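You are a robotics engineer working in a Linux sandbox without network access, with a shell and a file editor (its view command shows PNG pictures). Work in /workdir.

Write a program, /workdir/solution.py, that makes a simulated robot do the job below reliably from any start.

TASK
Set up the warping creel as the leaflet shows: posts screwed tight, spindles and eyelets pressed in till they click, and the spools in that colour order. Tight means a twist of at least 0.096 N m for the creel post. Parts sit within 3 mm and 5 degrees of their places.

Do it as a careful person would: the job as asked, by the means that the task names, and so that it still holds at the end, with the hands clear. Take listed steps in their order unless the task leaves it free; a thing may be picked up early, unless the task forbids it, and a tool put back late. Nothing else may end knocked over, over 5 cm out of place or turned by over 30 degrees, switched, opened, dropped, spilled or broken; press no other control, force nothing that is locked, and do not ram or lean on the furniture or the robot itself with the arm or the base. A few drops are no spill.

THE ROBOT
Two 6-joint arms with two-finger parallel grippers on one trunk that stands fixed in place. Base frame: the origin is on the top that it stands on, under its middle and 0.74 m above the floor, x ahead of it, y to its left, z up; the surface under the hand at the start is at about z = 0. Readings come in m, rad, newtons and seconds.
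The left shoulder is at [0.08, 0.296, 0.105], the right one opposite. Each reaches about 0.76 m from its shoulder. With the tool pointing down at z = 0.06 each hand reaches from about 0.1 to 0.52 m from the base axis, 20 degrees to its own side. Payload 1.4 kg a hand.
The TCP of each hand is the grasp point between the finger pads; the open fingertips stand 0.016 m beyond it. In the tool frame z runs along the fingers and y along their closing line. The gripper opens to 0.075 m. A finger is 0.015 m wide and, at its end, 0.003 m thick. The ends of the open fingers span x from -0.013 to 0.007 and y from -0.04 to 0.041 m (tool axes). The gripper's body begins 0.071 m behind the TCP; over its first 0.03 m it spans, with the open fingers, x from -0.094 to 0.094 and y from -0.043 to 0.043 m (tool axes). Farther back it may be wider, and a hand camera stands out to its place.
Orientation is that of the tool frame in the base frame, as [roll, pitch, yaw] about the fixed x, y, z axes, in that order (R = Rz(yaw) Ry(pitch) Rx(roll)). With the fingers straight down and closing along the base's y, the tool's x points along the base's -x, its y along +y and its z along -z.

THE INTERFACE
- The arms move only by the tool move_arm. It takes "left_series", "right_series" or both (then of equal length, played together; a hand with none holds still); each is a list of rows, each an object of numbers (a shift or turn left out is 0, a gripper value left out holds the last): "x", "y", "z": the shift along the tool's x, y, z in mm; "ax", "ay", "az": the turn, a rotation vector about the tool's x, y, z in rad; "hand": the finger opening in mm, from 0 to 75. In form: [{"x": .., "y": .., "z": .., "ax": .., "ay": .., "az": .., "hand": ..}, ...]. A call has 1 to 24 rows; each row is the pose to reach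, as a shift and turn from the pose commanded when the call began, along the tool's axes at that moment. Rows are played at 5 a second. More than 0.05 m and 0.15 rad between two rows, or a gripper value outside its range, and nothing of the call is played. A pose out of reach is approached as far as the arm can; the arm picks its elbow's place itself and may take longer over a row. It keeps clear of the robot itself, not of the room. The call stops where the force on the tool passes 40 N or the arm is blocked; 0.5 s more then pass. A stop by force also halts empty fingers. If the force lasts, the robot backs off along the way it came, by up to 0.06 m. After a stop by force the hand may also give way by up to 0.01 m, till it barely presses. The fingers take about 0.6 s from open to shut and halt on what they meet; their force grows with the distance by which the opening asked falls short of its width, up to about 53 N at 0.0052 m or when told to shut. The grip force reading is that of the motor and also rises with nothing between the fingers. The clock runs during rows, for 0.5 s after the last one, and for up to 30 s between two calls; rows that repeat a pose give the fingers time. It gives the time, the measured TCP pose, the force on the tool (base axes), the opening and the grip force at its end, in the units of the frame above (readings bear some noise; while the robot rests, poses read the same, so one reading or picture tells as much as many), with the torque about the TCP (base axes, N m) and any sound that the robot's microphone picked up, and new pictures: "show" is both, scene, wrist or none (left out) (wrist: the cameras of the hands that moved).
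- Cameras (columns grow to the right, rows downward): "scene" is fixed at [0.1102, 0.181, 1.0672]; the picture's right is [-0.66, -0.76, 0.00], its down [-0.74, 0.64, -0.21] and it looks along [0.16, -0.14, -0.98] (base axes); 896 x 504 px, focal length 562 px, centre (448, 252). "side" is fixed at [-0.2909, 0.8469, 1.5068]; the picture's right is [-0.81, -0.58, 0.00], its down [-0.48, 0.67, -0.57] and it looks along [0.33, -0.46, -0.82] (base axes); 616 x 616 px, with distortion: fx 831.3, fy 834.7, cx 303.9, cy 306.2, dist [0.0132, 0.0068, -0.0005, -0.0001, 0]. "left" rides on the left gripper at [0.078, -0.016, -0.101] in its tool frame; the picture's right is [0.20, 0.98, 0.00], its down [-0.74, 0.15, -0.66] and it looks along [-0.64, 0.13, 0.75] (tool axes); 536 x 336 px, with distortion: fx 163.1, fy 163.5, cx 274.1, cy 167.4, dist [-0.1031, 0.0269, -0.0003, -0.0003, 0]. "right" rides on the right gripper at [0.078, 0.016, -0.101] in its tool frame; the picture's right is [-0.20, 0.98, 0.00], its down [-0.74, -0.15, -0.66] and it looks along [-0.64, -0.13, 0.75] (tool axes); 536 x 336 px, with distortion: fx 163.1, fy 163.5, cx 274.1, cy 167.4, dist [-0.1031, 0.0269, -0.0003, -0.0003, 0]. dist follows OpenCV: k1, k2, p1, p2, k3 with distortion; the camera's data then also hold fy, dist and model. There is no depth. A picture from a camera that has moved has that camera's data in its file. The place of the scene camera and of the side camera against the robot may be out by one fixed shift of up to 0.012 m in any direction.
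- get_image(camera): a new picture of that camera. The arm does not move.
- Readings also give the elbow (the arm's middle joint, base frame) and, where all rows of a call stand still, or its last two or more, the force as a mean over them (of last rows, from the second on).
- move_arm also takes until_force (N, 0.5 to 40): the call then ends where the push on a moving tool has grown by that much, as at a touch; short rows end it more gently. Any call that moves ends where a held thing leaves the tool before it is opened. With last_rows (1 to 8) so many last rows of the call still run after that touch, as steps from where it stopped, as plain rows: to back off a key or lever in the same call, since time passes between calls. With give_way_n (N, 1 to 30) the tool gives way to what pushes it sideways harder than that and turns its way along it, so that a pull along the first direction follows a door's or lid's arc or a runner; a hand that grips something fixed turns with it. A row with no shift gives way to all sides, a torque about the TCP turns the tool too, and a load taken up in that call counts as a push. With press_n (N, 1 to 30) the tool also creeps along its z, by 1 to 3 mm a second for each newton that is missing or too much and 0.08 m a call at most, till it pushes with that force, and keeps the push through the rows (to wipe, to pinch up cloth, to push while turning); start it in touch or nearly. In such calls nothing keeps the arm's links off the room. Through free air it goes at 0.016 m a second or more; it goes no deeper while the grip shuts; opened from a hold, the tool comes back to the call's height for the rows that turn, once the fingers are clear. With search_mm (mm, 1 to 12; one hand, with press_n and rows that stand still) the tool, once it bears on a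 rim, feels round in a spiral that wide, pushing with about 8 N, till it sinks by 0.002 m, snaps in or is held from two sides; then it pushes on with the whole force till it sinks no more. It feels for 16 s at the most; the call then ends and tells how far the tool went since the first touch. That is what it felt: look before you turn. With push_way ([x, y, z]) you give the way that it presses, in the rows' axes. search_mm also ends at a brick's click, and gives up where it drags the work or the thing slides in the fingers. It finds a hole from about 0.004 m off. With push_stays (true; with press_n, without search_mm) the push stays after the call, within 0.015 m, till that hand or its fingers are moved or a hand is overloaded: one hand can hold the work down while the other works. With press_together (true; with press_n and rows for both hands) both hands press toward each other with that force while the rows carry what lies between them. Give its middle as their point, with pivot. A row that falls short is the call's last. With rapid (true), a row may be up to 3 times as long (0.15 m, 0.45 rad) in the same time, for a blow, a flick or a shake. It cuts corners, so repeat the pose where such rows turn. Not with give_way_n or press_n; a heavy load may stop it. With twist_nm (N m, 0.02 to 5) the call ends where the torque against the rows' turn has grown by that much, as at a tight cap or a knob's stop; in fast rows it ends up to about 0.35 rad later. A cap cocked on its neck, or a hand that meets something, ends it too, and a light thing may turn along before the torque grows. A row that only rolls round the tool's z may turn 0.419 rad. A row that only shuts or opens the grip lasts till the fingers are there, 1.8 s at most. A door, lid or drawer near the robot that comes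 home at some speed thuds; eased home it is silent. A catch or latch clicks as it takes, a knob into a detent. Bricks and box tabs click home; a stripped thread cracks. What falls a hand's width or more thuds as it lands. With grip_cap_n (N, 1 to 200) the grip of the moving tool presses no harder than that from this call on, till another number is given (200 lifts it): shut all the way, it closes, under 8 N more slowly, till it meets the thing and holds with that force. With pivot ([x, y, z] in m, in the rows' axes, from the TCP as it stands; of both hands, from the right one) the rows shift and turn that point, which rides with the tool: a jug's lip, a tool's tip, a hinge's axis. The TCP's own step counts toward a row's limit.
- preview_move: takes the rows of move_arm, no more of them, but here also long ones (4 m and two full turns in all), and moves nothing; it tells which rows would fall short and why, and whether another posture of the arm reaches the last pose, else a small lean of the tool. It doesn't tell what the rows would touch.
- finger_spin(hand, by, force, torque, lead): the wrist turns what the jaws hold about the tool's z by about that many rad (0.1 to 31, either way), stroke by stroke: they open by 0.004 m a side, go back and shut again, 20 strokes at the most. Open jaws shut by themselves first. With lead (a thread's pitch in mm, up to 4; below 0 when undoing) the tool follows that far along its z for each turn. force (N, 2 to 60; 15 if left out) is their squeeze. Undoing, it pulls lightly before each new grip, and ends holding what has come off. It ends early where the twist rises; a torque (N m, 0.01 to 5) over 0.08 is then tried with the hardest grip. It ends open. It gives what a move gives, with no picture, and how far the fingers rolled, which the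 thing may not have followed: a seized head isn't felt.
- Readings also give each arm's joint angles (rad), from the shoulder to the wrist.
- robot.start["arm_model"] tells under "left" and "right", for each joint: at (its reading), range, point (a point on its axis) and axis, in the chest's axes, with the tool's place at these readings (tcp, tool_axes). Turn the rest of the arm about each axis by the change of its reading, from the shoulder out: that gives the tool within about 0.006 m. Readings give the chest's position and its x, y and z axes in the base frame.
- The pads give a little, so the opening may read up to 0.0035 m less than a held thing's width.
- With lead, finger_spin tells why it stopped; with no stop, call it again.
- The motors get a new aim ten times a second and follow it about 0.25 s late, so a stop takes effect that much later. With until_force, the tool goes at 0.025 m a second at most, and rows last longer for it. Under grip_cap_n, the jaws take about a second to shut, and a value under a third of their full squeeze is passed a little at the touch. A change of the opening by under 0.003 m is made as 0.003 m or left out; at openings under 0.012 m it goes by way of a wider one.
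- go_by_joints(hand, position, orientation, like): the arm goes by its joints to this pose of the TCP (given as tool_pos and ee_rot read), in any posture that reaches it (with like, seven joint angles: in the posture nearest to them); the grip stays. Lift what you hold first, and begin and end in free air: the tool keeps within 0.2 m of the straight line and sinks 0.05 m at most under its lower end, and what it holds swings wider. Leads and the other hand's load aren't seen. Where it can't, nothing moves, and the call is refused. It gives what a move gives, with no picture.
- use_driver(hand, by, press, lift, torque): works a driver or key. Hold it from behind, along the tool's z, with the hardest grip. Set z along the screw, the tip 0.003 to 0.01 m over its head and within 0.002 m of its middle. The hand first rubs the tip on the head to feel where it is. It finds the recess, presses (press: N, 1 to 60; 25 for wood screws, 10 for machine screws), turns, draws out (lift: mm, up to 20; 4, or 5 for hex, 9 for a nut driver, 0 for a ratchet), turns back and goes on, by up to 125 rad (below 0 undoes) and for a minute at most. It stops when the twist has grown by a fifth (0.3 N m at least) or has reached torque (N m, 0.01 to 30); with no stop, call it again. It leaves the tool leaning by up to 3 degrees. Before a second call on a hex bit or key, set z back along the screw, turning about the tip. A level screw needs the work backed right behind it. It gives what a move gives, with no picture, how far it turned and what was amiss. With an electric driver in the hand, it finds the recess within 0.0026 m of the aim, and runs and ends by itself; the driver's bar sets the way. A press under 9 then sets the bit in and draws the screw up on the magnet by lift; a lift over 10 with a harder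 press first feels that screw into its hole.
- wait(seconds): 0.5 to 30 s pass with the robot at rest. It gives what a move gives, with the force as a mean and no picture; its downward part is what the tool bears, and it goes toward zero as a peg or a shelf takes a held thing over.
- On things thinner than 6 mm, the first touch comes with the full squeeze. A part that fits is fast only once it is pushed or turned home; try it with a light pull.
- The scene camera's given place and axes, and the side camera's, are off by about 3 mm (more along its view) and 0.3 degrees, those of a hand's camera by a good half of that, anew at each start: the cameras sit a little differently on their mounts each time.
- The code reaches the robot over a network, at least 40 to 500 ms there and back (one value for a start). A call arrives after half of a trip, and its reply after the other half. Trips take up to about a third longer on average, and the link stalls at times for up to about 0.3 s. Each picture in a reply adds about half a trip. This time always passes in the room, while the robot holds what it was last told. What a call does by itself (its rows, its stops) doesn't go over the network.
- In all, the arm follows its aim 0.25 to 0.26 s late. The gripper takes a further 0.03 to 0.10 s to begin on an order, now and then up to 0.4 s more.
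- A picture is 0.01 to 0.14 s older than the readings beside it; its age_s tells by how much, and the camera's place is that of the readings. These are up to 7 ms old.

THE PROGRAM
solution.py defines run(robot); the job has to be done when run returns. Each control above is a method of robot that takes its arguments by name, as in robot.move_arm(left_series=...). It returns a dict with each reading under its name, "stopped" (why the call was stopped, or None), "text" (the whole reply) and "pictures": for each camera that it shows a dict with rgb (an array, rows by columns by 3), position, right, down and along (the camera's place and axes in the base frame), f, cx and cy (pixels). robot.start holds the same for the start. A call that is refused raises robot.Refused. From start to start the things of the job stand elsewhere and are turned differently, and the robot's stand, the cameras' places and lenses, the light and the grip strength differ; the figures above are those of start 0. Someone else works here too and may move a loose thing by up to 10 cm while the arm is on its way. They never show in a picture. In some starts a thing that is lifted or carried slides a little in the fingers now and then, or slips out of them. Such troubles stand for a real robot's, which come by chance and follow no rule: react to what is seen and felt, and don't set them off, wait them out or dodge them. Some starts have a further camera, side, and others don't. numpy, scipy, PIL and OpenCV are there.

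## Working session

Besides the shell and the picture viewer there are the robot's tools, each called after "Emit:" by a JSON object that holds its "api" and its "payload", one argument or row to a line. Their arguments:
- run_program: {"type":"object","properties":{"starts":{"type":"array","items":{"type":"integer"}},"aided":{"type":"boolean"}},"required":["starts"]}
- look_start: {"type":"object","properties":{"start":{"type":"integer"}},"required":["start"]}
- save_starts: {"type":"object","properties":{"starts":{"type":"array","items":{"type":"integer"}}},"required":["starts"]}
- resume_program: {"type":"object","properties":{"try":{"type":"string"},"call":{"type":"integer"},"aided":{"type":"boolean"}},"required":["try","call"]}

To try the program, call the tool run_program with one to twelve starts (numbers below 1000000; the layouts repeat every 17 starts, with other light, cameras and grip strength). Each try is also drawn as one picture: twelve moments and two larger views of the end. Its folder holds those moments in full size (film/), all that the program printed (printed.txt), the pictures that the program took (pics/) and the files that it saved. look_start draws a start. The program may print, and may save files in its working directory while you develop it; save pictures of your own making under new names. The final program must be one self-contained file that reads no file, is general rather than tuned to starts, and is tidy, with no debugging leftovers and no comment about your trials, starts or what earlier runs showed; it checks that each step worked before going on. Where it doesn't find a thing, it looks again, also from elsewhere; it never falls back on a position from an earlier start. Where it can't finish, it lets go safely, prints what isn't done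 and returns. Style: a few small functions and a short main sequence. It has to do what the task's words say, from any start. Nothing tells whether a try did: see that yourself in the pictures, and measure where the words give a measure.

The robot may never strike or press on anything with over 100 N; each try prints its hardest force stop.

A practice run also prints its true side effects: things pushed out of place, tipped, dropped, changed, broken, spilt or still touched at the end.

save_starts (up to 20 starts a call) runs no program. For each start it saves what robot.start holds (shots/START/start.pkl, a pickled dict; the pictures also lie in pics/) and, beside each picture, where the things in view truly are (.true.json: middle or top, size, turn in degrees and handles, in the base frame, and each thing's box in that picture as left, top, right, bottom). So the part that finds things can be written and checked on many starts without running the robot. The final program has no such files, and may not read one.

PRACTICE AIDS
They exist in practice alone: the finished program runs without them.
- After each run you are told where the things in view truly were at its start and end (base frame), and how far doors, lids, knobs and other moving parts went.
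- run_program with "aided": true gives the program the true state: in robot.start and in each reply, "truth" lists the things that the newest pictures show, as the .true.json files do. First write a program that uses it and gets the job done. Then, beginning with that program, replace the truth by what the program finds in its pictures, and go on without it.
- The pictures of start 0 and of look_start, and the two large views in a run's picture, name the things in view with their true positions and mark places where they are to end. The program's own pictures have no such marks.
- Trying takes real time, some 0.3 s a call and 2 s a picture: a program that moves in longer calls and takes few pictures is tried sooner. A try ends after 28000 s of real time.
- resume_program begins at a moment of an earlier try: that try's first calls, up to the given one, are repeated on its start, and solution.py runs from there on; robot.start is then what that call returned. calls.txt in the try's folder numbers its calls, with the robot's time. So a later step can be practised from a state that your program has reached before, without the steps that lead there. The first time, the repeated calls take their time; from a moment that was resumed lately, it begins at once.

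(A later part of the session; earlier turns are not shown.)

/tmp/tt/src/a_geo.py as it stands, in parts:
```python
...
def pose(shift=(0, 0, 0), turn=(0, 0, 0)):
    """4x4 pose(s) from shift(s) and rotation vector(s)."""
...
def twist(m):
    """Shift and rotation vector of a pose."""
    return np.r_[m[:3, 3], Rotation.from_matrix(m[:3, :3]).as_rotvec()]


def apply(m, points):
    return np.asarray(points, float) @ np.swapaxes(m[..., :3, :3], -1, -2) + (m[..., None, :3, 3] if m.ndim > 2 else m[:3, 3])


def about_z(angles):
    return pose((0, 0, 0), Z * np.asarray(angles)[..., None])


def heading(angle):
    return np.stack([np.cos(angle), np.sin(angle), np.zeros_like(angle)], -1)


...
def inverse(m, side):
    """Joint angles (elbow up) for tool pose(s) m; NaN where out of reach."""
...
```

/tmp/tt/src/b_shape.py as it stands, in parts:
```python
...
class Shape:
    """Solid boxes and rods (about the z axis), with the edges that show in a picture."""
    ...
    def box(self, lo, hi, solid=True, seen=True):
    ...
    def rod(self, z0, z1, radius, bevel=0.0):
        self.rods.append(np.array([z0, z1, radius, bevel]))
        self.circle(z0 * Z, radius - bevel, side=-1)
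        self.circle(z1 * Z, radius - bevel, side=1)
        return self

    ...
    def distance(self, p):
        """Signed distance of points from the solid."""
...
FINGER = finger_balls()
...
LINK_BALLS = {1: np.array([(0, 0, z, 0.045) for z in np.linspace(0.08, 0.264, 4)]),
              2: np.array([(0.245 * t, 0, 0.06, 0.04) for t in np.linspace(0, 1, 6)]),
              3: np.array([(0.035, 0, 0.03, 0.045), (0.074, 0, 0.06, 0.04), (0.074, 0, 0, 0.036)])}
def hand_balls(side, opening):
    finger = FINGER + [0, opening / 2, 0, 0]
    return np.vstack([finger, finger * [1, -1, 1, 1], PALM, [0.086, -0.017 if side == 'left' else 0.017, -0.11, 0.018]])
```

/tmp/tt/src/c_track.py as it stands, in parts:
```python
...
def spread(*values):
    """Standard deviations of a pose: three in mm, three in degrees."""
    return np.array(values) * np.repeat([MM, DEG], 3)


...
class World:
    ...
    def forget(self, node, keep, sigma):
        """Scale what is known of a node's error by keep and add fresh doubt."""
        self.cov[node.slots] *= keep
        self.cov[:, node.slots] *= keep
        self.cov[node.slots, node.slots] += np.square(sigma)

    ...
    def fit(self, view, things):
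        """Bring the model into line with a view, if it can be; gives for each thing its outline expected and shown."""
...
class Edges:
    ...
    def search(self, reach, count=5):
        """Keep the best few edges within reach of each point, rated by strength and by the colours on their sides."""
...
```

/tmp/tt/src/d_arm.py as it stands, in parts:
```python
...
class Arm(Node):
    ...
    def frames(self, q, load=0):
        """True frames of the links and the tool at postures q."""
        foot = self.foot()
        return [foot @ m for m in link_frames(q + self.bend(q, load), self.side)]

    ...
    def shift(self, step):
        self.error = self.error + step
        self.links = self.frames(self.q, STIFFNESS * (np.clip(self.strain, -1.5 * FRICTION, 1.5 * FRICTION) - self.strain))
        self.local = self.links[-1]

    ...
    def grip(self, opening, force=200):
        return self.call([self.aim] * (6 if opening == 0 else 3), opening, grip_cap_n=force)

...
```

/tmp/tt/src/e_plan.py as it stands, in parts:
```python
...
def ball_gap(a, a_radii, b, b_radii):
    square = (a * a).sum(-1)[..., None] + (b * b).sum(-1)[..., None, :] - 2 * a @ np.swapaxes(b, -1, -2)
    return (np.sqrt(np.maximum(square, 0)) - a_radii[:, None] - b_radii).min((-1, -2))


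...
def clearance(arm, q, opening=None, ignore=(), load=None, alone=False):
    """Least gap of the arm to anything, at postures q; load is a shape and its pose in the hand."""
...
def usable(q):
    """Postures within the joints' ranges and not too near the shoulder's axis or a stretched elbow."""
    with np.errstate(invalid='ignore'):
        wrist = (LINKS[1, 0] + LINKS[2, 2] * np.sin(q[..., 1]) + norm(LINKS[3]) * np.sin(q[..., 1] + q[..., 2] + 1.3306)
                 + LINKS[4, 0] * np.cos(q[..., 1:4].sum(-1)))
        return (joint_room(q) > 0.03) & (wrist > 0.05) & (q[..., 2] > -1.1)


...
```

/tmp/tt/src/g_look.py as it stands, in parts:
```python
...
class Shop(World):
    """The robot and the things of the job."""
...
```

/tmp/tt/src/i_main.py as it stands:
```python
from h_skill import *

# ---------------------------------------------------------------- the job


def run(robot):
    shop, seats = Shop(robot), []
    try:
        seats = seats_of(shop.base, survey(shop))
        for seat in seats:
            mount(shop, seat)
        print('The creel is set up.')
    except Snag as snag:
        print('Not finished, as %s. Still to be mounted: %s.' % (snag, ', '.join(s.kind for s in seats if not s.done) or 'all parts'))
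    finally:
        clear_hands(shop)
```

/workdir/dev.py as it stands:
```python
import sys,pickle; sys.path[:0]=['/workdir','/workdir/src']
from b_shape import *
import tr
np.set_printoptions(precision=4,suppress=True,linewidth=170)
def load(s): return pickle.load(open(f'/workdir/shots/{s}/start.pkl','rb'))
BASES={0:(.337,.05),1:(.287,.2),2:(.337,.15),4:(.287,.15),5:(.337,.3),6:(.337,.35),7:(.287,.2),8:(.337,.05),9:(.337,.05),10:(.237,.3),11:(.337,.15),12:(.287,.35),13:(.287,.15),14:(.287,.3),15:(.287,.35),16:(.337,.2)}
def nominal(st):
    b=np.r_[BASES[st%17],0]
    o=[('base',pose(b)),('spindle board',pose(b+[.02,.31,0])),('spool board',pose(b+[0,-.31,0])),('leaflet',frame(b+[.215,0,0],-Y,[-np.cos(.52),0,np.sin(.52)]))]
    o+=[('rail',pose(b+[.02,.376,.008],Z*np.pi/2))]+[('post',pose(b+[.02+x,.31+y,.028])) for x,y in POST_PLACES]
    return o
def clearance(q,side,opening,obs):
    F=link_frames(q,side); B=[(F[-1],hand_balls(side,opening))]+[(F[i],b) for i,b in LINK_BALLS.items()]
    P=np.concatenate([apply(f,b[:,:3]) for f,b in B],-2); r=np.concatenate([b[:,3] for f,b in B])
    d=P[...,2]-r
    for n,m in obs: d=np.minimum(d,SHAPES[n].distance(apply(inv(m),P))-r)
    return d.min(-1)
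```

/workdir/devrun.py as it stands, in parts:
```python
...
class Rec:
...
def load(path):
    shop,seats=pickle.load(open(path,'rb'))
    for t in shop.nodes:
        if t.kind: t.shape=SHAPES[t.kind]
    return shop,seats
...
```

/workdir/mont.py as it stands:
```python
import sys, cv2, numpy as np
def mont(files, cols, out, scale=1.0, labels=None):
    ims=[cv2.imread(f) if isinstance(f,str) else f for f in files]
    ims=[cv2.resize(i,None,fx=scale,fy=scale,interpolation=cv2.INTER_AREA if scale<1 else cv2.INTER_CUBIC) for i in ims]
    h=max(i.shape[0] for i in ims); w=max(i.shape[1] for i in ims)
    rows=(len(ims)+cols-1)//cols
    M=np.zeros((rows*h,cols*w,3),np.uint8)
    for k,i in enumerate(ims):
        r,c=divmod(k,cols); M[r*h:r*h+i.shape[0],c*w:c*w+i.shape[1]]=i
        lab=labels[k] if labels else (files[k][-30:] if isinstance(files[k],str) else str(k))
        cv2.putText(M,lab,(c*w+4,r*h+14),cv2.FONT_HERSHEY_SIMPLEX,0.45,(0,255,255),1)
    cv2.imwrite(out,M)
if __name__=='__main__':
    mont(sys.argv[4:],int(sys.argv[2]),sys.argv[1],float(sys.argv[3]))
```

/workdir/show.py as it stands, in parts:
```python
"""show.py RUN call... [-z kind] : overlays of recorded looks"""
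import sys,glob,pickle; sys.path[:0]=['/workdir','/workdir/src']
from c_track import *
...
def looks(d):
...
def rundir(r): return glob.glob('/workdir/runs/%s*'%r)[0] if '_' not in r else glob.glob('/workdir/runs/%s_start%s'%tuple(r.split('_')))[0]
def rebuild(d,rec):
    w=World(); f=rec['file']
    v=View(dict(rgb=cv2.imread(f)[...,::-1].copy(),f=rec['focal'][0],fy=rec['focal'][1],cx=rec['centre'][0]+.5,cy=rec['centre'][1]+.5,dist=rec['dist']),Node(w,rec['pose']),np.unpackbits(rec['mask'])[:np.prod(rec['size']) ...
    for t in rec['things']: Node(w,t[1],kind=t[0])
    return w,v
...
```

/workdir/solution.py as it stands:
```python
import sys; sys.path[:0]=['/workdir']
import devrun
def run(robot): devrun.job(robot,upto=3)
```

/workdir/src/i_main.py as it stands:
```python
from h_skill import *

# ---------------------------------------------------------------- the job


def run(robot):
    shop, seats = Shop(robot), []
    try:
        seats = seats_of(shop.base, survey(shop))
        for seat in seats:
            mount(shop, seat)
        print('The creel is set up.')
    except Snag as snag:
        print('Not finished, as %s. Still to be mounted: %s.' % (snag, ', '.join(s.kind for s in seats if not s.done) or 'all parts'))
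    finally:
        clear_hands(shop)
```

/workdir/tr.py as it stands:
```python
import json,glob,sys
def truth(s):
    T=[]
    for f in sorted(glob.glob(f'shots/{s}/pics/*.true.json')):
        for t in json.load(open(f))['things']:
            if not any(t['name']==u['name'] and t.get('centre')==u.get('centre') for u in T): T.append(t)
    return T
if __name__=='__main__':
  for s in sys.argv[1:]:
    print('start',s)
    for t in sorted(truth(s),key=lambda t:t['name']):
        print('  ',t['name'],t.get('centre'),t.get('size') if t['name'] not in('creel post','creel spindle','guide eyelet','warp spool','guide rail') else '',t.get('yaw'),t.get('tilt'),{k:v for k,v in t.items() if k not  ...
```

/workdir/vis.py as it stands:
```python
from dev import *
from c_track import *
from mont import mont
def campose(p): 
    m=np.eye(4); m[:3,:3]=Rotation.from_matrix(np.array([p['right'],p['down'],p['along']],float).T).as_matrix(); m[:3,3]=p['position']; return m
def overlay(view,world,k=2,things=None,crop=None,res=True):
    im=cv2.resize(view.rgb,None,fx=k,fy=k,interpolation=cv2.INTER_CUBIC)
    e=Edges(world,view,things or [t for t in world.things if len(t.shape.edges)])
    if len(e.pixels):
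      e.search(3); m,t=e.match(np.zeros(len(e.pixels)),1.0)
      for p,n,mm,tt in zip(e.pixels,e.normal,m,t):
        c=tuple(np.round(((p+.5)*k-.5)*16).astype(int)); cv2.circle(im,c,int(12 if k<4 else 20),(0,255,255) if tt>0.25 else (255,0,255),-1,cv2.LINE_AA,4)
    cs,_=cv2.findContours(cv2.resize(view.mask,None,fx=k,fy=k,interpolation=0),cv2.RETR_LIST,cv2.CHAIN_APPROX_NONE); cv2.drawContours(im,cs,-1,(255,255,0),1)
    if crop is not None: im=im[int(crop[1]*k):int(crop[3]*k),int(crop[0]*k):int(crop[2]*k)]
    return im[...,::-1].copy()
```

View /workdir/v/m.png

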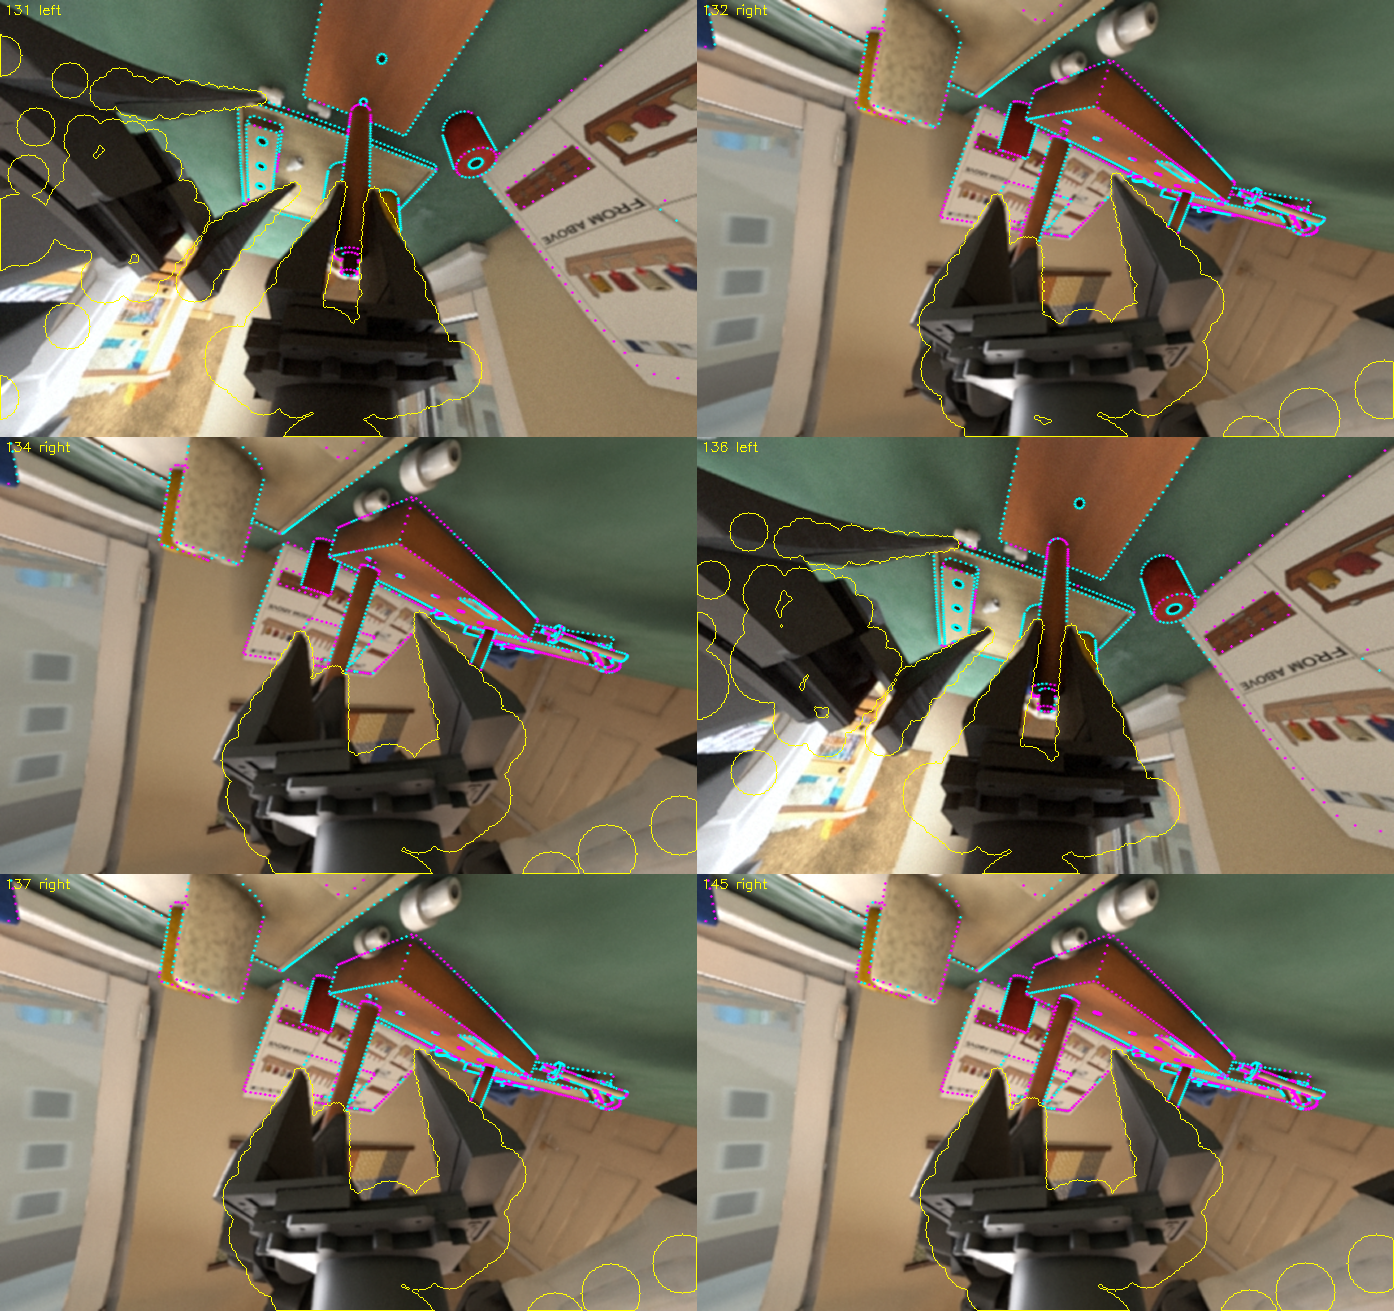

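```bash
cd /workdir && df -h . | tail -1 && cat > cmp.py <<'EOF'
"""cmp.py RUN lo-hi : held thing, estimate against truth, relative to the base"""
from show import *
np.set_printoptions(precision=1,suppress=True,linewidth=170)
NAME={'post':('creel post',.076),'spindle':('creel spindle',.0375),'eyelet':('guide eyelet',-.001),'rail':('guide rail',.01),**dict.fromkeys(('blue','red','white','yellow'),('warp spool',.036))}
d=rundir(sys.argv[1]); lo,hi=map(int,sys.argv[2].split('-')); B=None
for r in looks(d):
    T=r['truth'] or []
    for t in T:
        if t['name']=='creel base': B=pose(np.array(t['centre'])*[1,1,0],Z*(t['yaw']+90)*DEG)
    if not lo<=r['n']<=hi: continue
    b=[t[1] for t in r['things'] if t[0]=='base'][0]; o='%d %s %s'%(r['n'],r['name'][0],'' if r['fitted'] else 'UNFIT')
    for t in r['things']:
        if t[4]=='hand' and B is not None:
            name,h=NAME[t[0]]; c=apply(inv(b)@t[1],Z*h); U=[u for u in T if u['name']==name]
            if U:
                u=min(U,key=lambda u:norm(apply(inv(B),u['centre'])-c)); o+=' %s est %s err %s tilt est %.1f true %s'%(t[0],c/MM,(c-apply(inv(B),u['centre']))/MM,np.arccos(t[1][2,2])/DEG,u['tilt'])
    print(o)
EOF
python3 cmp.py 017_45 125-160; python3 cmp.py 017_39 150-182;  python3 cmp.py 017_34 36-43
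cat > e1.py <<'EOF'
from show import *
d=rundir('017_45'); r=[r for r in looks(d) if r['n']==132][0]; ims=[]
for sig,keep in(((3,3,3,1,1,1),None),((3,3,3,1,1,1),('base','label'))):
    w,v=rebuild(d,r); w.forget(v.camera,0,spread(*sig)); p=v.pose
    T=[t for t in w.seen if t.kind!='leaflet' and(not keep or t.kind in keep)]
    t=w.fit(v,T); print(twist(inv(p)@v.pose)/spread(*[1]*6),{k.kind:x.round() for k,x in t.items() if x[0]>5})
    ims.append(overlay(v,w,3,crop=(40,0,400,200)))
mont(ims,1,'v/m.png')
EOF
python3 e1.py
```

```text
/dev/vda        252G  3.5G   78G   5% /
127 l  post est [ 62.7 310.5 127.5] err [ 0.7  1.5 -0.5] tilt est 0.8 true 0
131 l  post est [  -0.9 -146.4  127.3] err [ 2.1 -3.4 -0.7] tilt est 0.3 true 1
132 r  post est [  -1.6 -144.1  128. ] err [ 1.4 -1.1 -0. ] tilt est 0.6 true 1
134 r  post est [  -1.3 -141.   118.8] err [ 1.7  0.  -0.2] tilt est 1.0 true 1
136 l  post est [  -2.4 -141.7  117.8] err [ 1.6 -1.7 -1.2] tilt est 0.5 true 1
137 r  post est [  -2.6 -140.9  118. ] err [ 1.4 -0.9 -1. ] tilt est 0.8 true 1
139 l  post est [   0.8 -143.6  128.4] err [ 0.8 -1.6 -2.6] tilt est 1.1 true 1
140 r  post est [   0.6 -142.9  129. ] err [ 0.6 -0.9 -1. ] tilt est 0.6 true 1
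142 r  post est [   1.3 -142.9  120. ] err [ 1.3 -0.9 -1. ] tilt est 0.8 true 1
144 l  post est [   0.4 -141.2  112. ] err [ 0.4  0.8 -1. ] tilt est 2.3 true 0
145 r UNFIT post est [   0.4 -141.2  112. ] err [ 0.4  0.8 -1. ] tilt est 2.3 true 0
147 l  post est [   1.7 -144.7  125.4] err [ 0.7 -0.7 -2.6] tilt est 1.2 true 2
148 r UNFIT post est [   1.7 -144.7  125.4] err [ 0.7 -0.7 -2.6] tilt est 1.2 true 2
150 r UNFIT post est [   0.8 -143.2  120.8] err [ 0.8 -0.2 -2.2] tilt est 0.7 true 2
152 l  post est [   0.  -141.9  115.9] err [ 0.   0.1 -3.1] tilt est 1.3 true 2
153 r UNFIT post est [   0.  -141.9  115.9] err [ 0.   0.1 -3.1] tilt est 1.3 true 2
156 l 
158 r UNFIT
150 l  post est [  -2.  -142.6  127.5] err [ 0.  -0.6  0.5] tilt est 1.2 true 2
151 r  post est [  -2.  -142.6  127.3] err [-0.  -0.6  0.3] tilt est 1.5 true 2
153 r  post est [  -3.8 -141.4  122.3] err [0.2 0.6 0.3] tilt est 1.2 true 1
155 l  post est [  -5.2 -139.9  118.9] err [ 0.8  0.1 -0.1] tilt est 0.4 true 1
156 r  post est [  -5.5 -139.9  118.9] err [ 0.5  0.1 -0.1] tilt est 0.7 true 1
158 l  post est [   1.9 -143.8  129.2] err [0.9 0.2 0.2] tilt est 0.1 true 1
159 r  post est [   1.8 -143.9  129.1] err [0.8 0.1 0.1] tilt est 0.3 true 1
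161 r  post est [   0.6 -143.2  121.4] err [ 0.6 -0.2  0.4] tilt est 0.6 true 1
163 l  post est [  -1.  -142.1  113.1] err [-1.  -0.1  0.1] tilt est 1.6 true 0
164 r  post est [  -0.2 -142.   112.6] err [-0.2 -0.  -0.4] tilt est 2.0 true 0
166 l  post est [   5.8 -143.2  128.5] err [ 1.8 -0.2  0.5] tilt est 2.0 true 2
167 r  post est [   4.7 -143.3  128.9] err [ 0.7 -0.3  0.9] tilt est 2.0 true 2
169 r  post est [   3.1 -144.4  124. ] err [1.1 0.6 0. ] tilt est 0.2 true 1
171 l  post est [  -1.1 -142.1  113.2] err [-0.1  0.9  0.2] tilt est 1.6 true 0
172 r UNFIT post est [  -1.1 -142.1  113.2] err [-0.1  0.9  0.2] tilt est 1.6 true 0
174 l  post est [   6.4 -144.1  129.3] err [ 0.4  0.9 -0.7] tilt est 0.4 true 2
175 r  post est [   6.9 -144.1  129.6] err [ 0.9  0.9 -0.4] tilt est 1.3 true 2
177 r  post est [   1.1 -142.7  121.6] err [ 1.1  1.3 -0.4] tilt est 0.7 true 1
179 l  post est [   0.3 -142.1  112. ] err [ 1.3  0.9 -1. ] tilt est 1.9 true 0
180 r UNFIT post est [   0.3 -142.1  112. ] err [ 1.3  0.9 -1. ] tilt est 1.9 true 0
36 l  post est [ -2.1 144.3 126.4] err [ 0.9  0.3 -0.6] tilt est 1.1 true 1
37 r  post est [ -1.4 144.4 125.7] err [ 1.6  0.4 -1.3] tilt est 1.6 true 1
39 r  post est [  1.1 142.7 120.6] err [ 1.1 -0.3 -1.4] tilt est 0.6 true 0
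41 l  post est [ -0.9 142.4 113.7] err [ 0.1  0.4 -1.3] tilt est 1.5 true 0
42 r  post est [  0.5 142.6 113.1] err [ 1.5  0.6 -1.9] tilt est 1.4 true 0
[-0.0828  0.1211 -0.0278  0.0244  0.021   0.0036] {'base': array([104.,  29.]), 'spindle board': array([36., 17.]), 'spool board': array([34., 23.]), 'label': array([11.,  7.]), 'rail': array([15.,  3.]), 'post': array([33., 16.]), 'blue': array([6., 4.]), 'red': array([15.,  8.]), 'yellow': array([16.,  6.]), 'white': array([32., 12.]), 'spindle': array([8., 4.])}
[-0.176  -2.2588 -8.7866 -1.0338  0.2032 -0.1018] {'base': array([97., 36.]), 'label': array([11.,  3.])}
```

View /workdir/v/m.png

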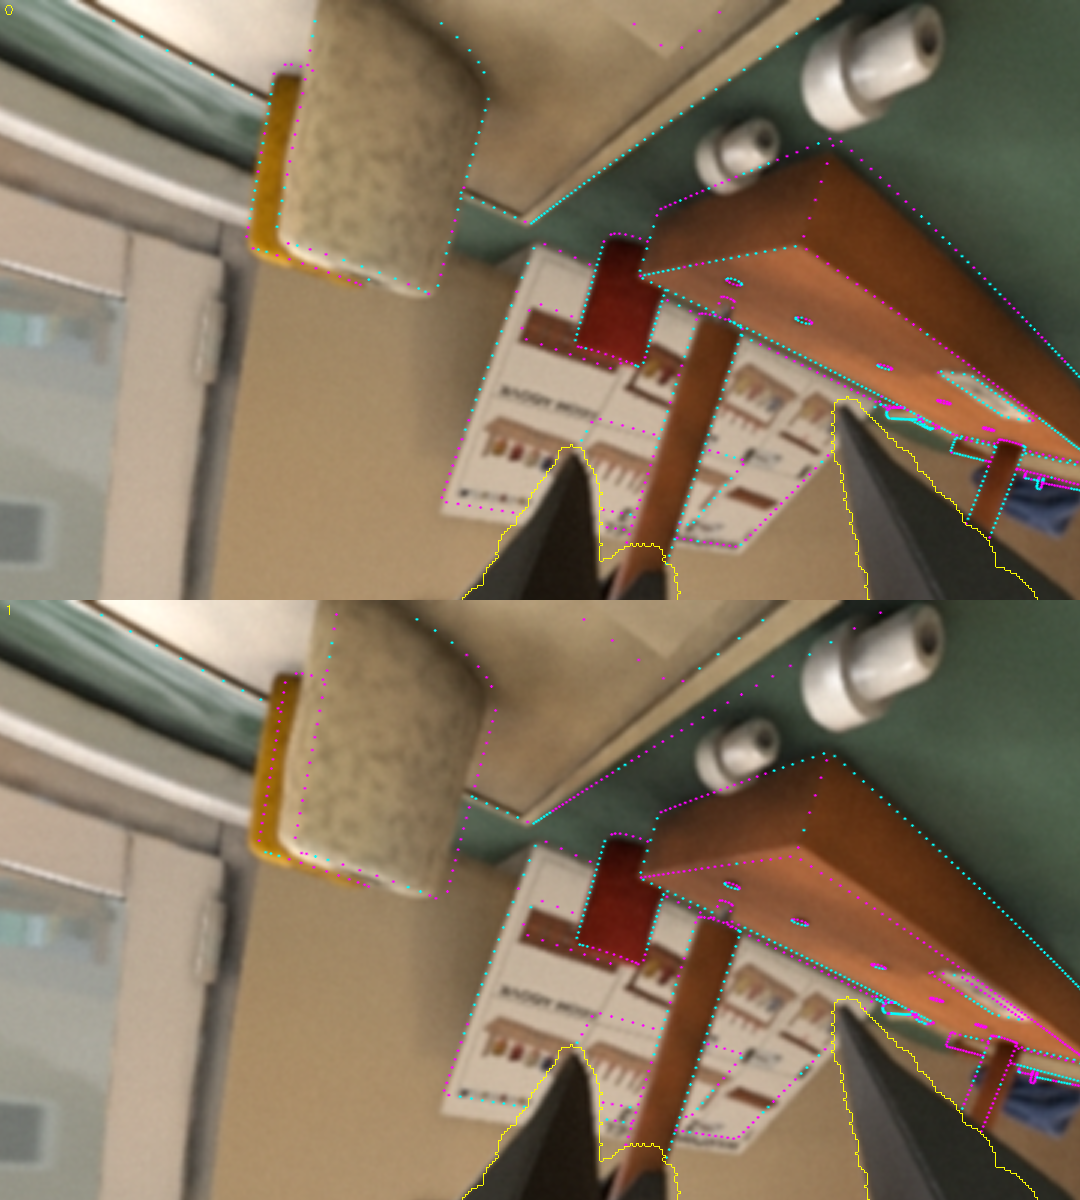

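```bash
cd /workdir && for s in 34 39 40 45; do echo == $s; awk '/ j6 /{a=a" "$5; b=b" "$7} /stroke/{print $4, "j6", a, " Tz", b; a=""; b=""}' runs/017_start$s/printed.txt | awk '{printf "%s %.2f %.2f | ", $1, ($3+$4+$5+$6)/2, ($8+$9+$10+$11)/2} END{print ""}'; done; grep -h "preview" -r runs/00[2-9]*/printed.txt | head -5; grep -h "preview_move" runs/*/solution.py | head -5
```

```text
== 34
0.67 0.04 0.01 | 1.34 0.00 0.03 | 2.00 0.01 0.02 | 2.67 0.03 -0.07 | 3.34 0.03 0.05 | 4.01 0.08 0.12 | 4.68 0.23 0.22 | 5.34 0.22 0.17 | 6.01 0.20 0.22 | 0.43 0.03 0.02 | 0.88 0.03 -0.00 | 1.35 0.02 0.07 | 1.81 0.05 -0.03 | 2.26 0.03 0.04 | 2.73 0.00 -0.02 | 3.20 0.01 0.04 | 3.67 0.02 0.00 | 4.13 0.20 0.15 | 4.60 0.27 0.21 | 5.09 0.31 0.32 | 
== 39
0.65 0.03 -0.01 | 1.30 0.04 0.07 | 1.95 0.09 0.03 | 2.60 0.03 -0.03 | 3.25 0.08 0.01 | 3.90 0.04 -0.01 | 4.55 0.33 0.35 | 5.20 0.36 0.28 | 5.85 0.30 0.25 | 0.67 0.08 0.03 | 1.34 0.09 0.04 | 2.00 0.05 0.07 | 2.67 0.06 0.04 | 3.34 0.11 -0.01 | 4.01 0.16 0.19 | 0.67 0.54 0.48 | 1.34 0.21 0.23 | 2.00 0.27 0.24 | 2.67 0.24 0.30 | 3.34 0.23 0.22 | 4.01 0.30 0.23 | 4.68 0.25 0.24 | 5.34 0.27 0.23 | 
== 40
0.67 0.03 0.03 | 1.34 0.10 0.04 | 2.00 0.05 0.01 | 2.67 0.03 0.02 | 3.34 0.12 0.00 | 4.01 0.13 0.12 | 4.68 0.28 0.24 | 5.34 0.28 0.22 | 0.67 0.10 0.03 | 1.34 0.07 0.03 | 2.00 0.03 -0.01 | 2.67 0.01 0.01 | 3.34 0.01 -0.02 | 4.01 0.03 0.04 | 4.68 0.28 0.22 | 5.34 0.33 0.22 | 
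== 45
0.67 0.01 -0.03 | 1.34 -0.00 -0.00 | 2.00 -0.00 0.00 | 2.67 0.05 0.00 | 3.34 -0.04 -0.02 | 4.01 0.17 0.05 | 4.68 0.22 0.29 | 5.34 0.27 0.30 | and 0.00 0.00 | 
```

```bash
cd /workdir && grep -n SNAG -B3 runs/017_start39/printed.txt | cut -c1-150; cat > solution.py <<'EOF'
import sys; sys.path[:0]=['/workdir']
import devrun,pickle,time
from devrun import *
def run(robot):
    shop=Shop(Rec(robot)); rng=np.random.default_rng(1); out=[]; t0=time.time()
    for a in shop.arms:
        a.error[:]=0; a.shift(0)
    a=shop.arms[0]; b=shop.arms[1]
    n=20000
    P=np.c_[rng.uniform(-.02,.3,n),rng.uniform(0,.6,n),rng.uniform(.012,.25,n)**2*4+.012]
    T=pose(P,heading(rng.uniform(0,7,n))*rng.uniform(0,1.3,(n,1)))@about_z(rng.uniform(0,7,n))@DOWN
    q=inverse(T,'left'); ok=usable(q); q=q[ok]; T=T[ok]
    shop['unseen'].known=False
    c=np.concatenate([clearance(a,x,.03,alone=True) for x in np.array_split(q,20)])
    k=np.flatnonzero((c>-.005)&(c<.045)); print(len(q),len(k))
    a.grip(.03)
    for i in k[:500]:
        s=twist(inv(a.aim)@T[i])*np.repeat([1000,1],3)
        try: r=robot.preview_move(left_series=[dict(zip(('x','y','z','ax','ay','az'),s.tolist()))])
        except robot.Refused as e: r=dict(text='REFUSED '+str(e))
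        out.append((q[i],c[i],r['text']))
        if len(out)<4: print(r)
        if time.time()-t0>400: break
    pickle.dump(out,open('prev.pkl','wb')); print(len(out),time.time()-t0)
EOF
```

```text
124- 238  570    stroke 4.01 torque 0.24 [-0.  -0.2 -3.  -0.2  0.   0. ]
125- 241  578       0.35 j6 0.40 Tz 0.32
126- 242  580    !! ['stopped in row 6 (left hand): the held thing left the tool; the commanded pose is now the measured one']
127: 242  580 SNAG the post could not be turned
128- 247  592    unfitted look left
129- 251  602    !! ['stopped in row 12 (left hand): the held thing left the tool; the commanded pose is now the measured one']
130: 251  602 SNAG the post could not be turned
131- 259  618    !! ['stopped in row 15 (left hand): the held thing left the tool; the commanded pose is now the measured one']
132: 259  618 SNAG the post could not be turned
```

Emit:
{"api": "run_program", "payload": {
  "starts": [34],
  "aided": true
}}

```text
start 34: the program ran to its end; ended at 58 s after 501 calls; force stops 0; side effects: none; picture: runs/018_start34/film.png
truly, at the start (base frame, m): warp spool middle [0.43, -0.31, 0.044], turned 59.0 degrees; warp spool middle [0.343, -0.199, 0.044], turned 158.0 degrees; warp spool middle [0.435, -0.202, 0.044], turned -52.0 degrees; warp spool middle [0.293, -0.294, 0.044], turned -45.0 degrees; guide rail middle [0.357, 0.426, 0.018], turned 0.0 degrees; creel spindle middle [0.152, 0.308, 0.011], turned 86.0 degrees; creel spindle middle [0.508, 0.374, 0.019], turned -67.0 degrees; creel spindle middle [0.198, 0.225, 0.011], turned -96.0 degrees; creel spindle middle [0.148, 0.362, 0.011], turned 86.0 degrees; creel post middle [0.402, 0.29, 0.104], turned -90.0 degrees; creel post middle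 [0.402, 0.36, 0.104], turned -90.0 degrees; guide eyelet middle [0.217, -0.13, 0.01], turned 179.0 degrees; guide eyelet middle [0.306, -0.354, 0.018], turned 89.0 degrees; guide eyelet middle [0.229, -0.366, 0.022], turned 147.0 degrees; guide eyelet middle [0.153, -0.209, 0.009], turned 77.0 degrees; spool board middle [0.337, -0.26, 0.013], turned -90.0 degrees
truly, at the end (base frame, m): warp spool middle [0.43, -0.31, 0.044], turned 59.0 degrees; warp spool middle [0.343, -0.199, 0.044], turned 158.0 degrees; warp spool middle [0.435, -0.202, 0.044], turned -52.0 degrees; warp spool middle [0.293, -0.294, 0.044], turned -45.0 degrees; guide rail middle [0.357, 0.426, 0.018], turned 0.0 degrees; creel spindle middle [0.152, 0.308, 0.011], turned 86.0 degrees; creel spindle middle [0.508, 0.374, 0.019], turned -67.0 degrees; creel spindle middle [0.198, 0.225, 0.011], turned -96.0 degrees; creel spindle middle [0.148, 0.362, 0.011], turned 86.0 degrees; creel post middle [0.402, 0.29, 0.104], turned -90.0 degrees; creel post middle [0.402, 0.36, 0.104], turned -90.0 degrees; guide eyelet middle [0.217, -0.13, 0.01], turned 179.0 degrees; guide eyelet middle [0.306, -0.354, 0.018], turned 89.0 degrees; guide eyelet middle [0.229, -0.366, 0.022], turned 147.0 degrees; guide eyelet middle [0.153, -0.209, 0.009], turned 77.0 degrees; spool board middle [0.337, -0.26, 0.013], turned -90.0 degrees
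 0.003 m and 0.017 rad; no clear posture reaches the last pose from here; it does with the tool turned by [-0.262, 0.017, -0.035] rad about the base axes)", 'truth': [{'name': 'warp spool', 'centre': [0.43, -0.31, 0.044], 'size': [0.046, 0.046, 0.072], 'yaw': 59.0, 'tilt': 0, 'foot_top_z': [0.008, 0.08]}, {'name': 'warp spool', 'centre': [0.343, -0.199, 0.044], 'size': [0.046, 0.046, 0.072], 'yaw': 158.0, 'tilt': 0, 'foot_top_z': [0.008, 0.08]}, {'name': 'warp spool', 'centre': [0.435, -0.202, 0.044], 'size': [0.046, 0.046, 0.072], 'yaw': -52.0, 'tilt': 0, 'foot_top_z': [0.008, 0.08]}, {'name': 'warp spool', 'centre': [0.293, -0.294, 0.044], 'size': [0.046, 0.046, 0.072], 'yaw': -45.0, 'tilt': 0, 'foot_top_z': [0.008, 0.08]}, {'name': 'guide rail', 'centre': [0.357, 0.426, 0.018], 'size': [0.312, 0.03, 0.02], 'yaw': 0.0, 'tilt': 0, 'foot_top_z': [0.008, 0.028]}, {'name': 'creel spindle', 'centre': [0.152, 0.308, 0.011], 'size': [0.028, 0.028, 0.11], 'yaw': 86.0, 'tilt': 96, 'foot_top_z': [-0.014, 0.037]}, {'name': 'creel spindle', 'centre': [0.508, 0.374, 0.019], 'size': [0.028, 0.028, 0.11], 'yaw': -67.0, 'tilt': 95, 'foot_top_z': [-0.002, 0.04]}, {'name': 'creel spindle', 'centre': [0.198, 0.225, 0.011], 'size': [0.028, 0.028, 0.11], 'yaw': -96.0, 'tilt': 95, 'foot_top_z': [-0.014, 0.035]}, {'name': 'creel spindle', 'centre': [0.148, 0.362, 0.011], 'size': [0.028, 0.028, 0.11], 'yaw': 86.0, 'tilt': 96, 'foot_top_z': [-0.014, 0.036]}, {'name': 'creel post', 'centre': [0.402, 0.29, 0.104], 'size': [0.02, 0.02, 0.172], 'yaw': -90.0, 'tilt': 0, 'foot_top_z': [0.018, 0.19]}, {'name': 'creel post', 'centre': [0.402, 0.36, 0.104], 'size': [0.02, 0.02, 0.172], 'yaw': -90.0, 'tilt': 0, 'foot_top_z': [0.018, 0.19]}, {'name': 'guide eyelet', 'centre': [0.217, -0.13, 0.01], 'size':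 [0.019, 0.019, 0.026], 'yaw': 179.0, 'tilt': 90, 'foot_top_z': [0.0, 0.019]}, {'name': 'guide eyelet', 'centre': [0.306, -0.354, 0.018], 'size': [0.019, 0.019, 0.026], 'yaw': 89.0, 'tilt': 91, 'foot_top_z': [0.008, 0.028]}, {'name': 'guide eyelet', 'centre': [0.229, -0.366, 0.022], 'size': [0.019, 0.019, 0.026], 'yaw': 147.0, 'tilt': 90, 'foot_top_z': [0.012, 0.031]}, {'name': 'guide eyelet', 'centre': [0.153, -0.209, 0.009], 'size': [0.019, 0.019, 0.026], 'yaw': 77.0, 'tilt': 74, 'foot_top_z': [-0.008, 0.025]}, {'name': 'spool board', 'centre': [0.337, -0.26, 0.013], 'size': [0.22, 0.28, 0.026], 'yaw': -90.0, 'tilt': 0, 'foot_top_z': [0.0, 0.026]}], 'pictures': {}}
500 69.42760634422302
```

```bash
cd /workdir && cat > e2.py <<'EOF'
import sys,pickle,re,collections; sys.path[:0]=['/workdir','/workdir/src']
from h_skill import *
D=pickle.load(open('runs/018_start34/prev.pkl','rb'))
print(collections.Counter(re.sub(r'-?[\d.]+','#',d[2].split('\n')[0])[:230] for d in D).most_common(12))
for d in D[:2]: print(d[2][:500])
EOF
python3 e2.py
```

```text
[('every row is in reach', 396), ("left hand would fall short: row # (row #: the arm would meet the robot's body; short by # m and # rad; another posture of the arm reaches the last pose)", 32), ("left hand would fall short: row # (row #: the arm would meet the robot's body; short by # m and # rad; no clear posture reaches the last pose from here; it does with the tool turned by [#, #, #] rad about the base axes)", 31), ('left hand would fall short: row # (row #: joint # at its end (# is at the shoulder); short by # m and # rad; another posture of the arm reaches the last pose)', 27), ("left hand would fall short: row # (row #: the arm would meet the robot's body; short by # m and # rad; no clear posture reaches the last pose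 from here)", 9), ('left hand would fall short: row # (row #: joint # at its end (# is at the shoulder); short by # m and # rad; no clear posture reaches the last pose from here)', 2), ('left hand would fall short: row # (row #: joint # at its end (# is at the shoulder); short by # m and # rad; no clear posture reaches the last pose from here; it does with the tool turned by [#, #, #] rad about the base axes)', 2), ('left hand would fall short: row # (row #: joint #, # at its end (# is at the shoulder); short by # m and # rad; another posture of the arm reaches the last pose)', 1)]
every row is in reach
left hand would fall short: row 1 (row 1: the arm would meet the robot's body; short by 0.203 m and 1.396 rad; another posture of the arm reaches the last pose)
```

```bash
cd /workdir && cat >> e2.py <<'EOF'
import dev
np.set_printoptions(precision=0,suppress=True,linewidth=170)
class R: start=dev.load(0)
shop=Shop(R); a=shop.arms[0]; a.error[:]=0; a.shift(0)
rows=[]
for q,c,t in D:
    if 'joint' in t: continue
    bad='body' in t; short=float(re.search(r'short by ([\d.]+) m',t).group(1)) if bad else 0
    if bad and 'another posture' in t: continue
    F=a.frames(q); H=hand_balls('left',.03); nf=2*len(FINGER)
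    P=apply(F[-1],H[:,:3]); r=H[:,3]
    foot=[t for t in shop.things if t.kind=='foot' and t.pose[1,3]>0][0]; mast=shop['mast']
    L=np.concatenate([apply(F[i],b[:,:3]) for i,b in LINK_BALLS.items()]); lr=np.concatenate([b[:,3] for b in LINK_BALLS.values()])
    def g(P,r): 
        p=apply(inv(foot.pose),P); rod=Shape('unknown').rod(0,.15,.042); box=Shape('unknown').box((-0.04, -0.1, 0), (0.04, 0.1, 0.022), seen=False)
        return [(rod.distance(p)-r).min(),(box.distance(p)-r).min(),(mast.shape.distance(P)-r).min(),ball_gap(P,r,L[:4],lr[:4])]
    rows.append([bad,short*1000,*(np.r_[g(P[:nf],r[:nf]),g(P[nf:],r[nf:]),g(L[10:],lr[10:])]*1000),*F[-1][:3,3]*1000])
rows=np.array(rows); print('bad short | finger: rod box mast upper | palm: ... | wrist ... | tcp')
print(rows[rows[:,0]>0]); print(np.percentile(rows[rows[:,0]==0],[0,1,3,10],axis=0))
EOF
python3 e2.py | tail -n +4
```

```text
bad short | finger: rod box mast upper | palm: ... | wrist ... | tcp
[[  1.   3. 115. 117. 348. 142.  16.  81. 298.  39. 113. 186. 337. 111. 221. 414.  48.]
 [  1.  33.  77.  33. 350. 103.   3.  59. 300.  28. 105. 134. 412.  97. 149. 400.  16.]
 [  1.  10. 101. 104. 339. 126.   4.  91. 298.  27. 112. 191. 365. 110. 210. 382.  43.]
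 [  1.   8. 113.  62. 388. 125.  10.  93. 313.  18. 128. 168. 432. 117. 169. 427.  41.]
 [  1. 121.  94.  53.  61. 113.  14.  80.  60.  36. 114. 156. 101. 107.  81. 140.  34.]
 [  1.   7. 119.  94. 381. 152.  18.  59. 307.  56. 110. 162. 394. 111. 189. 447.  23.]
 [  1.  63.  13.  -0. 120.  70.   8.  51. 118.  53.  41. 120. 121.  54. 133. 243.  15.]
 [  1. 126.  19.  22. 275.  74.   2.  70. 264.  52.  19. 147. 261.  48.  -0. 417.  56.]
 [  1.   3.  59.  61. 318.  85.   9. 111. 310.   3.  96. 190. 323.  93. 164. 392.  67.]
 [  1. 299. 143. 124.  12. 124. 134. 121.  23. 112. 177. 207.  81. 142.   6.  78.  86.]
 [  1.  16.  13.  12. 182.  57.  47.  84. 218.  -0. 126. 159. 290.  93. 110. 240.  52.]
 [  1.  21.  75.  17. 360.  89.  10.  64. 303.  14. 119. 144. 426. 102.  46. 425.  43.]
 [  1.  32.  45.  17. 333.  62.  78.  94. 378.  57. 148. 166. 454. 115.  72. 409.  55.]
 [  1.  39.  26.  44. 291.  83.   2.  59. 284.  35.  33. 144. 311.  59. 154. 365.  28.]
 [  1.  32.  12.  15. 175.  41.  26.  83. 132.  31.  95. 163. 185.  82. 110. 245.  56.]
 [  1. 249. 129.  63.   9. 128. 120. 115.  13.  76. 217. 194.  22. 160.  -9. 121.  20.]
 [  1. 192.  65.  22.  57. 108.  56.  45.  71.  82.  81. 119.  61.  84.  54. 145.  16.]
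 [  1.  13.  22.  36. 313.  77.   6.  46. 299.  49.  26. 114. 319.  45.  45. 479.  82.]
 [  1. 191.   7.   2. 126.  55.   1.  77. 116.  39.  41. 146. 118.  53.  46. 205.  39.]
 [  1.   6.  18.  47. 300.  50.  17.  60. 314.  35.  79. 137. 379.  71. 184. 339.  33.]
 [  1.  31.  30.   4. 162.  58.  58.  68.  88.  50. 116. 144. 196.  90. 104. 213.  33.]
 [  1. 250.  41.   6.  70.  63.  44.  58.  63.  50. 103. 130.  20.  84.   3. 189.  20.]
 [  1.   5.  13.  48. 209.  25.  11.  54. 194.  13.  76. 117. 194.  61. 146. 349.  85.]
 [  1. 179.  64.  30.  61.  75.   5.  72.  59.  25.  95. 151.  54.  87.  75. 173.  60.]
 [  1.  18.  35.  29. 201.  81.   3.  70. 202.  19.  80. 150. 257.  79. 149. 273.  15.]
 [  1.  16.  13.  63. 195.  42.  14.  78. 188.  30.  75. 148. 201.  67. 179. 312.  57.]
 [  1.  13. 118. 106. 416. 113.  49.  14. 336.  87. 120. 133. 418. 105.  22. 512.  87.]
 [  1.  25.  61.  13.  74.  97.  57.  53.  71.  81.  86. 128.  49.  83. 148. 181.  22.]
 [  1.  51.  35.  -5.  81.  85.  28.  46.  80.  65.  64. 119.  55.  70. 129. 205.  17.]
 [  1. 127.   8.  52. 120.  42.   4. 118.  69.  32.  74. 190. 153.  72.  65. 173.  90.]
 [  1.  42.  26.  -4. 318.  74.  17.  40. 261.  55.  55. 117. 346.  59.  68. 407.  19.]
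 [  1.  20.   6.  11. 233.  47.  12.  87. 241.  34.  70. 163. 306.  66. 130. 312.  37.]
 [  1.  84.  28.  18. 149.  37.  57.  77. 139.  31. 127. 148. 246.  90.  88. 208.  66.]
 [  1.  52.  14.  13. 116.  43.  23.  31.  93.  29.  81.  96.  31.  64. 144. 252.  52.]
 [  1.  16.  74.  71. 341. 112.  50.   7. 337.  89.  82. 119. 387.  84. 205. 382.  20.]
 [  1.  41.  39.  26. 123.  98.  17.  55. 125.  56.  16. 130. 134.  51. 162. 183.  41.]
 [  1.  21.  14.   7. 286.  65.   9.  69. 285.  19.  56. 145. 330.  64. 118. 359.  25.]
 [  1.  14. 106.  79. 348. 129.   4.  92. 287.  21. 119. 183. 381. 112. 191. 396.  31.]
 [  1.  66.  47.  12. 331. 115.   5.  30. 275.  40.   5. 101. 293.  50. 104. 451.  28.]
 [  1.   7.  24.  27. 248.  56.  24.  94. 251.  42.  82. 173. 304.  78. 146. 317.  40.]]
[[  0.   0.   4.   5.   4.  30.   5.  13.   7.   1.  14.  67.  25.  53. -20.   2.  13.]
 [  0.   0.  22.  16.  26.  46.  16.  32.  16.   7.  26. 103.  38.  60. -17.   5.  13.]
 [  0.   0.  40.  27.  50.  65.  22.  49.  31.  20.  47. 121.  53.  68.   7.  24.  14.]
 [  0.   0.  60.  49. 105.  84.  39.  66.  85.  39.  83. 139. 113.  85.  58.  78.  18.]]
```

```bash
cd /workdir && python3 show.py 017_34 36-42 139-140 -z 348,195,34 -w 60 -k 4 -c 3 >/dev/null && cp v/m.png v/a.png && python3 show.py 017_34 36-42 139-140 -z 348,195,34 -w 60 -k 4 -c 3 -r 1 && python3 -c "
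import cv2,numpy as np
a=cv2.imread('v/a.png')[:480];b=cv2.imread('v/m.png')[:480]; cv2.imwrite('v/m.png',np.vstack([a,b]))"
```

```text
36 left True bas:44/89 spi:111/151 lab:20/22 rai:93/112 pos:18/39 pos:21/39 red:1/7 spi:7/15
37 right True bas:42/99 spi:36/61 lab:14/29 rai:22/45 pos:16/34 pos:13/30 spi:8/14 spi:12/22 spi:2/3
39 right True bas:44/97 spi:34/59 lab:13/29 rai:22/45 pos:15/33 pos:13/30 spi:8/13 spi:12/22 spi:2/4
41 left True bas:47/92 spi:117/152 lab:19/21 rai:85/111 pos:17/37 pos:22/41 red:0/5 spi:7/16
42 right True bas:40/94 spi:30/60 lab:12/29 rai:22/45 pos:13/30 pos:13/30 spi:8/13 spi:11/22 spi:2/4
139 left True bas:40/52 spo:71/98 pos:22/45 red:6/9 yel:7/19 whi:1/27
140 right True bas:37/97 spi:19/38 spo:19/29 lab:8/9 rai:5/16 pos:6/19 pos:20/32 blu:9/19 red:3/16 whi:10/54 spi:15/26 spi:15/25 spi:6/15 spi:7/17
```

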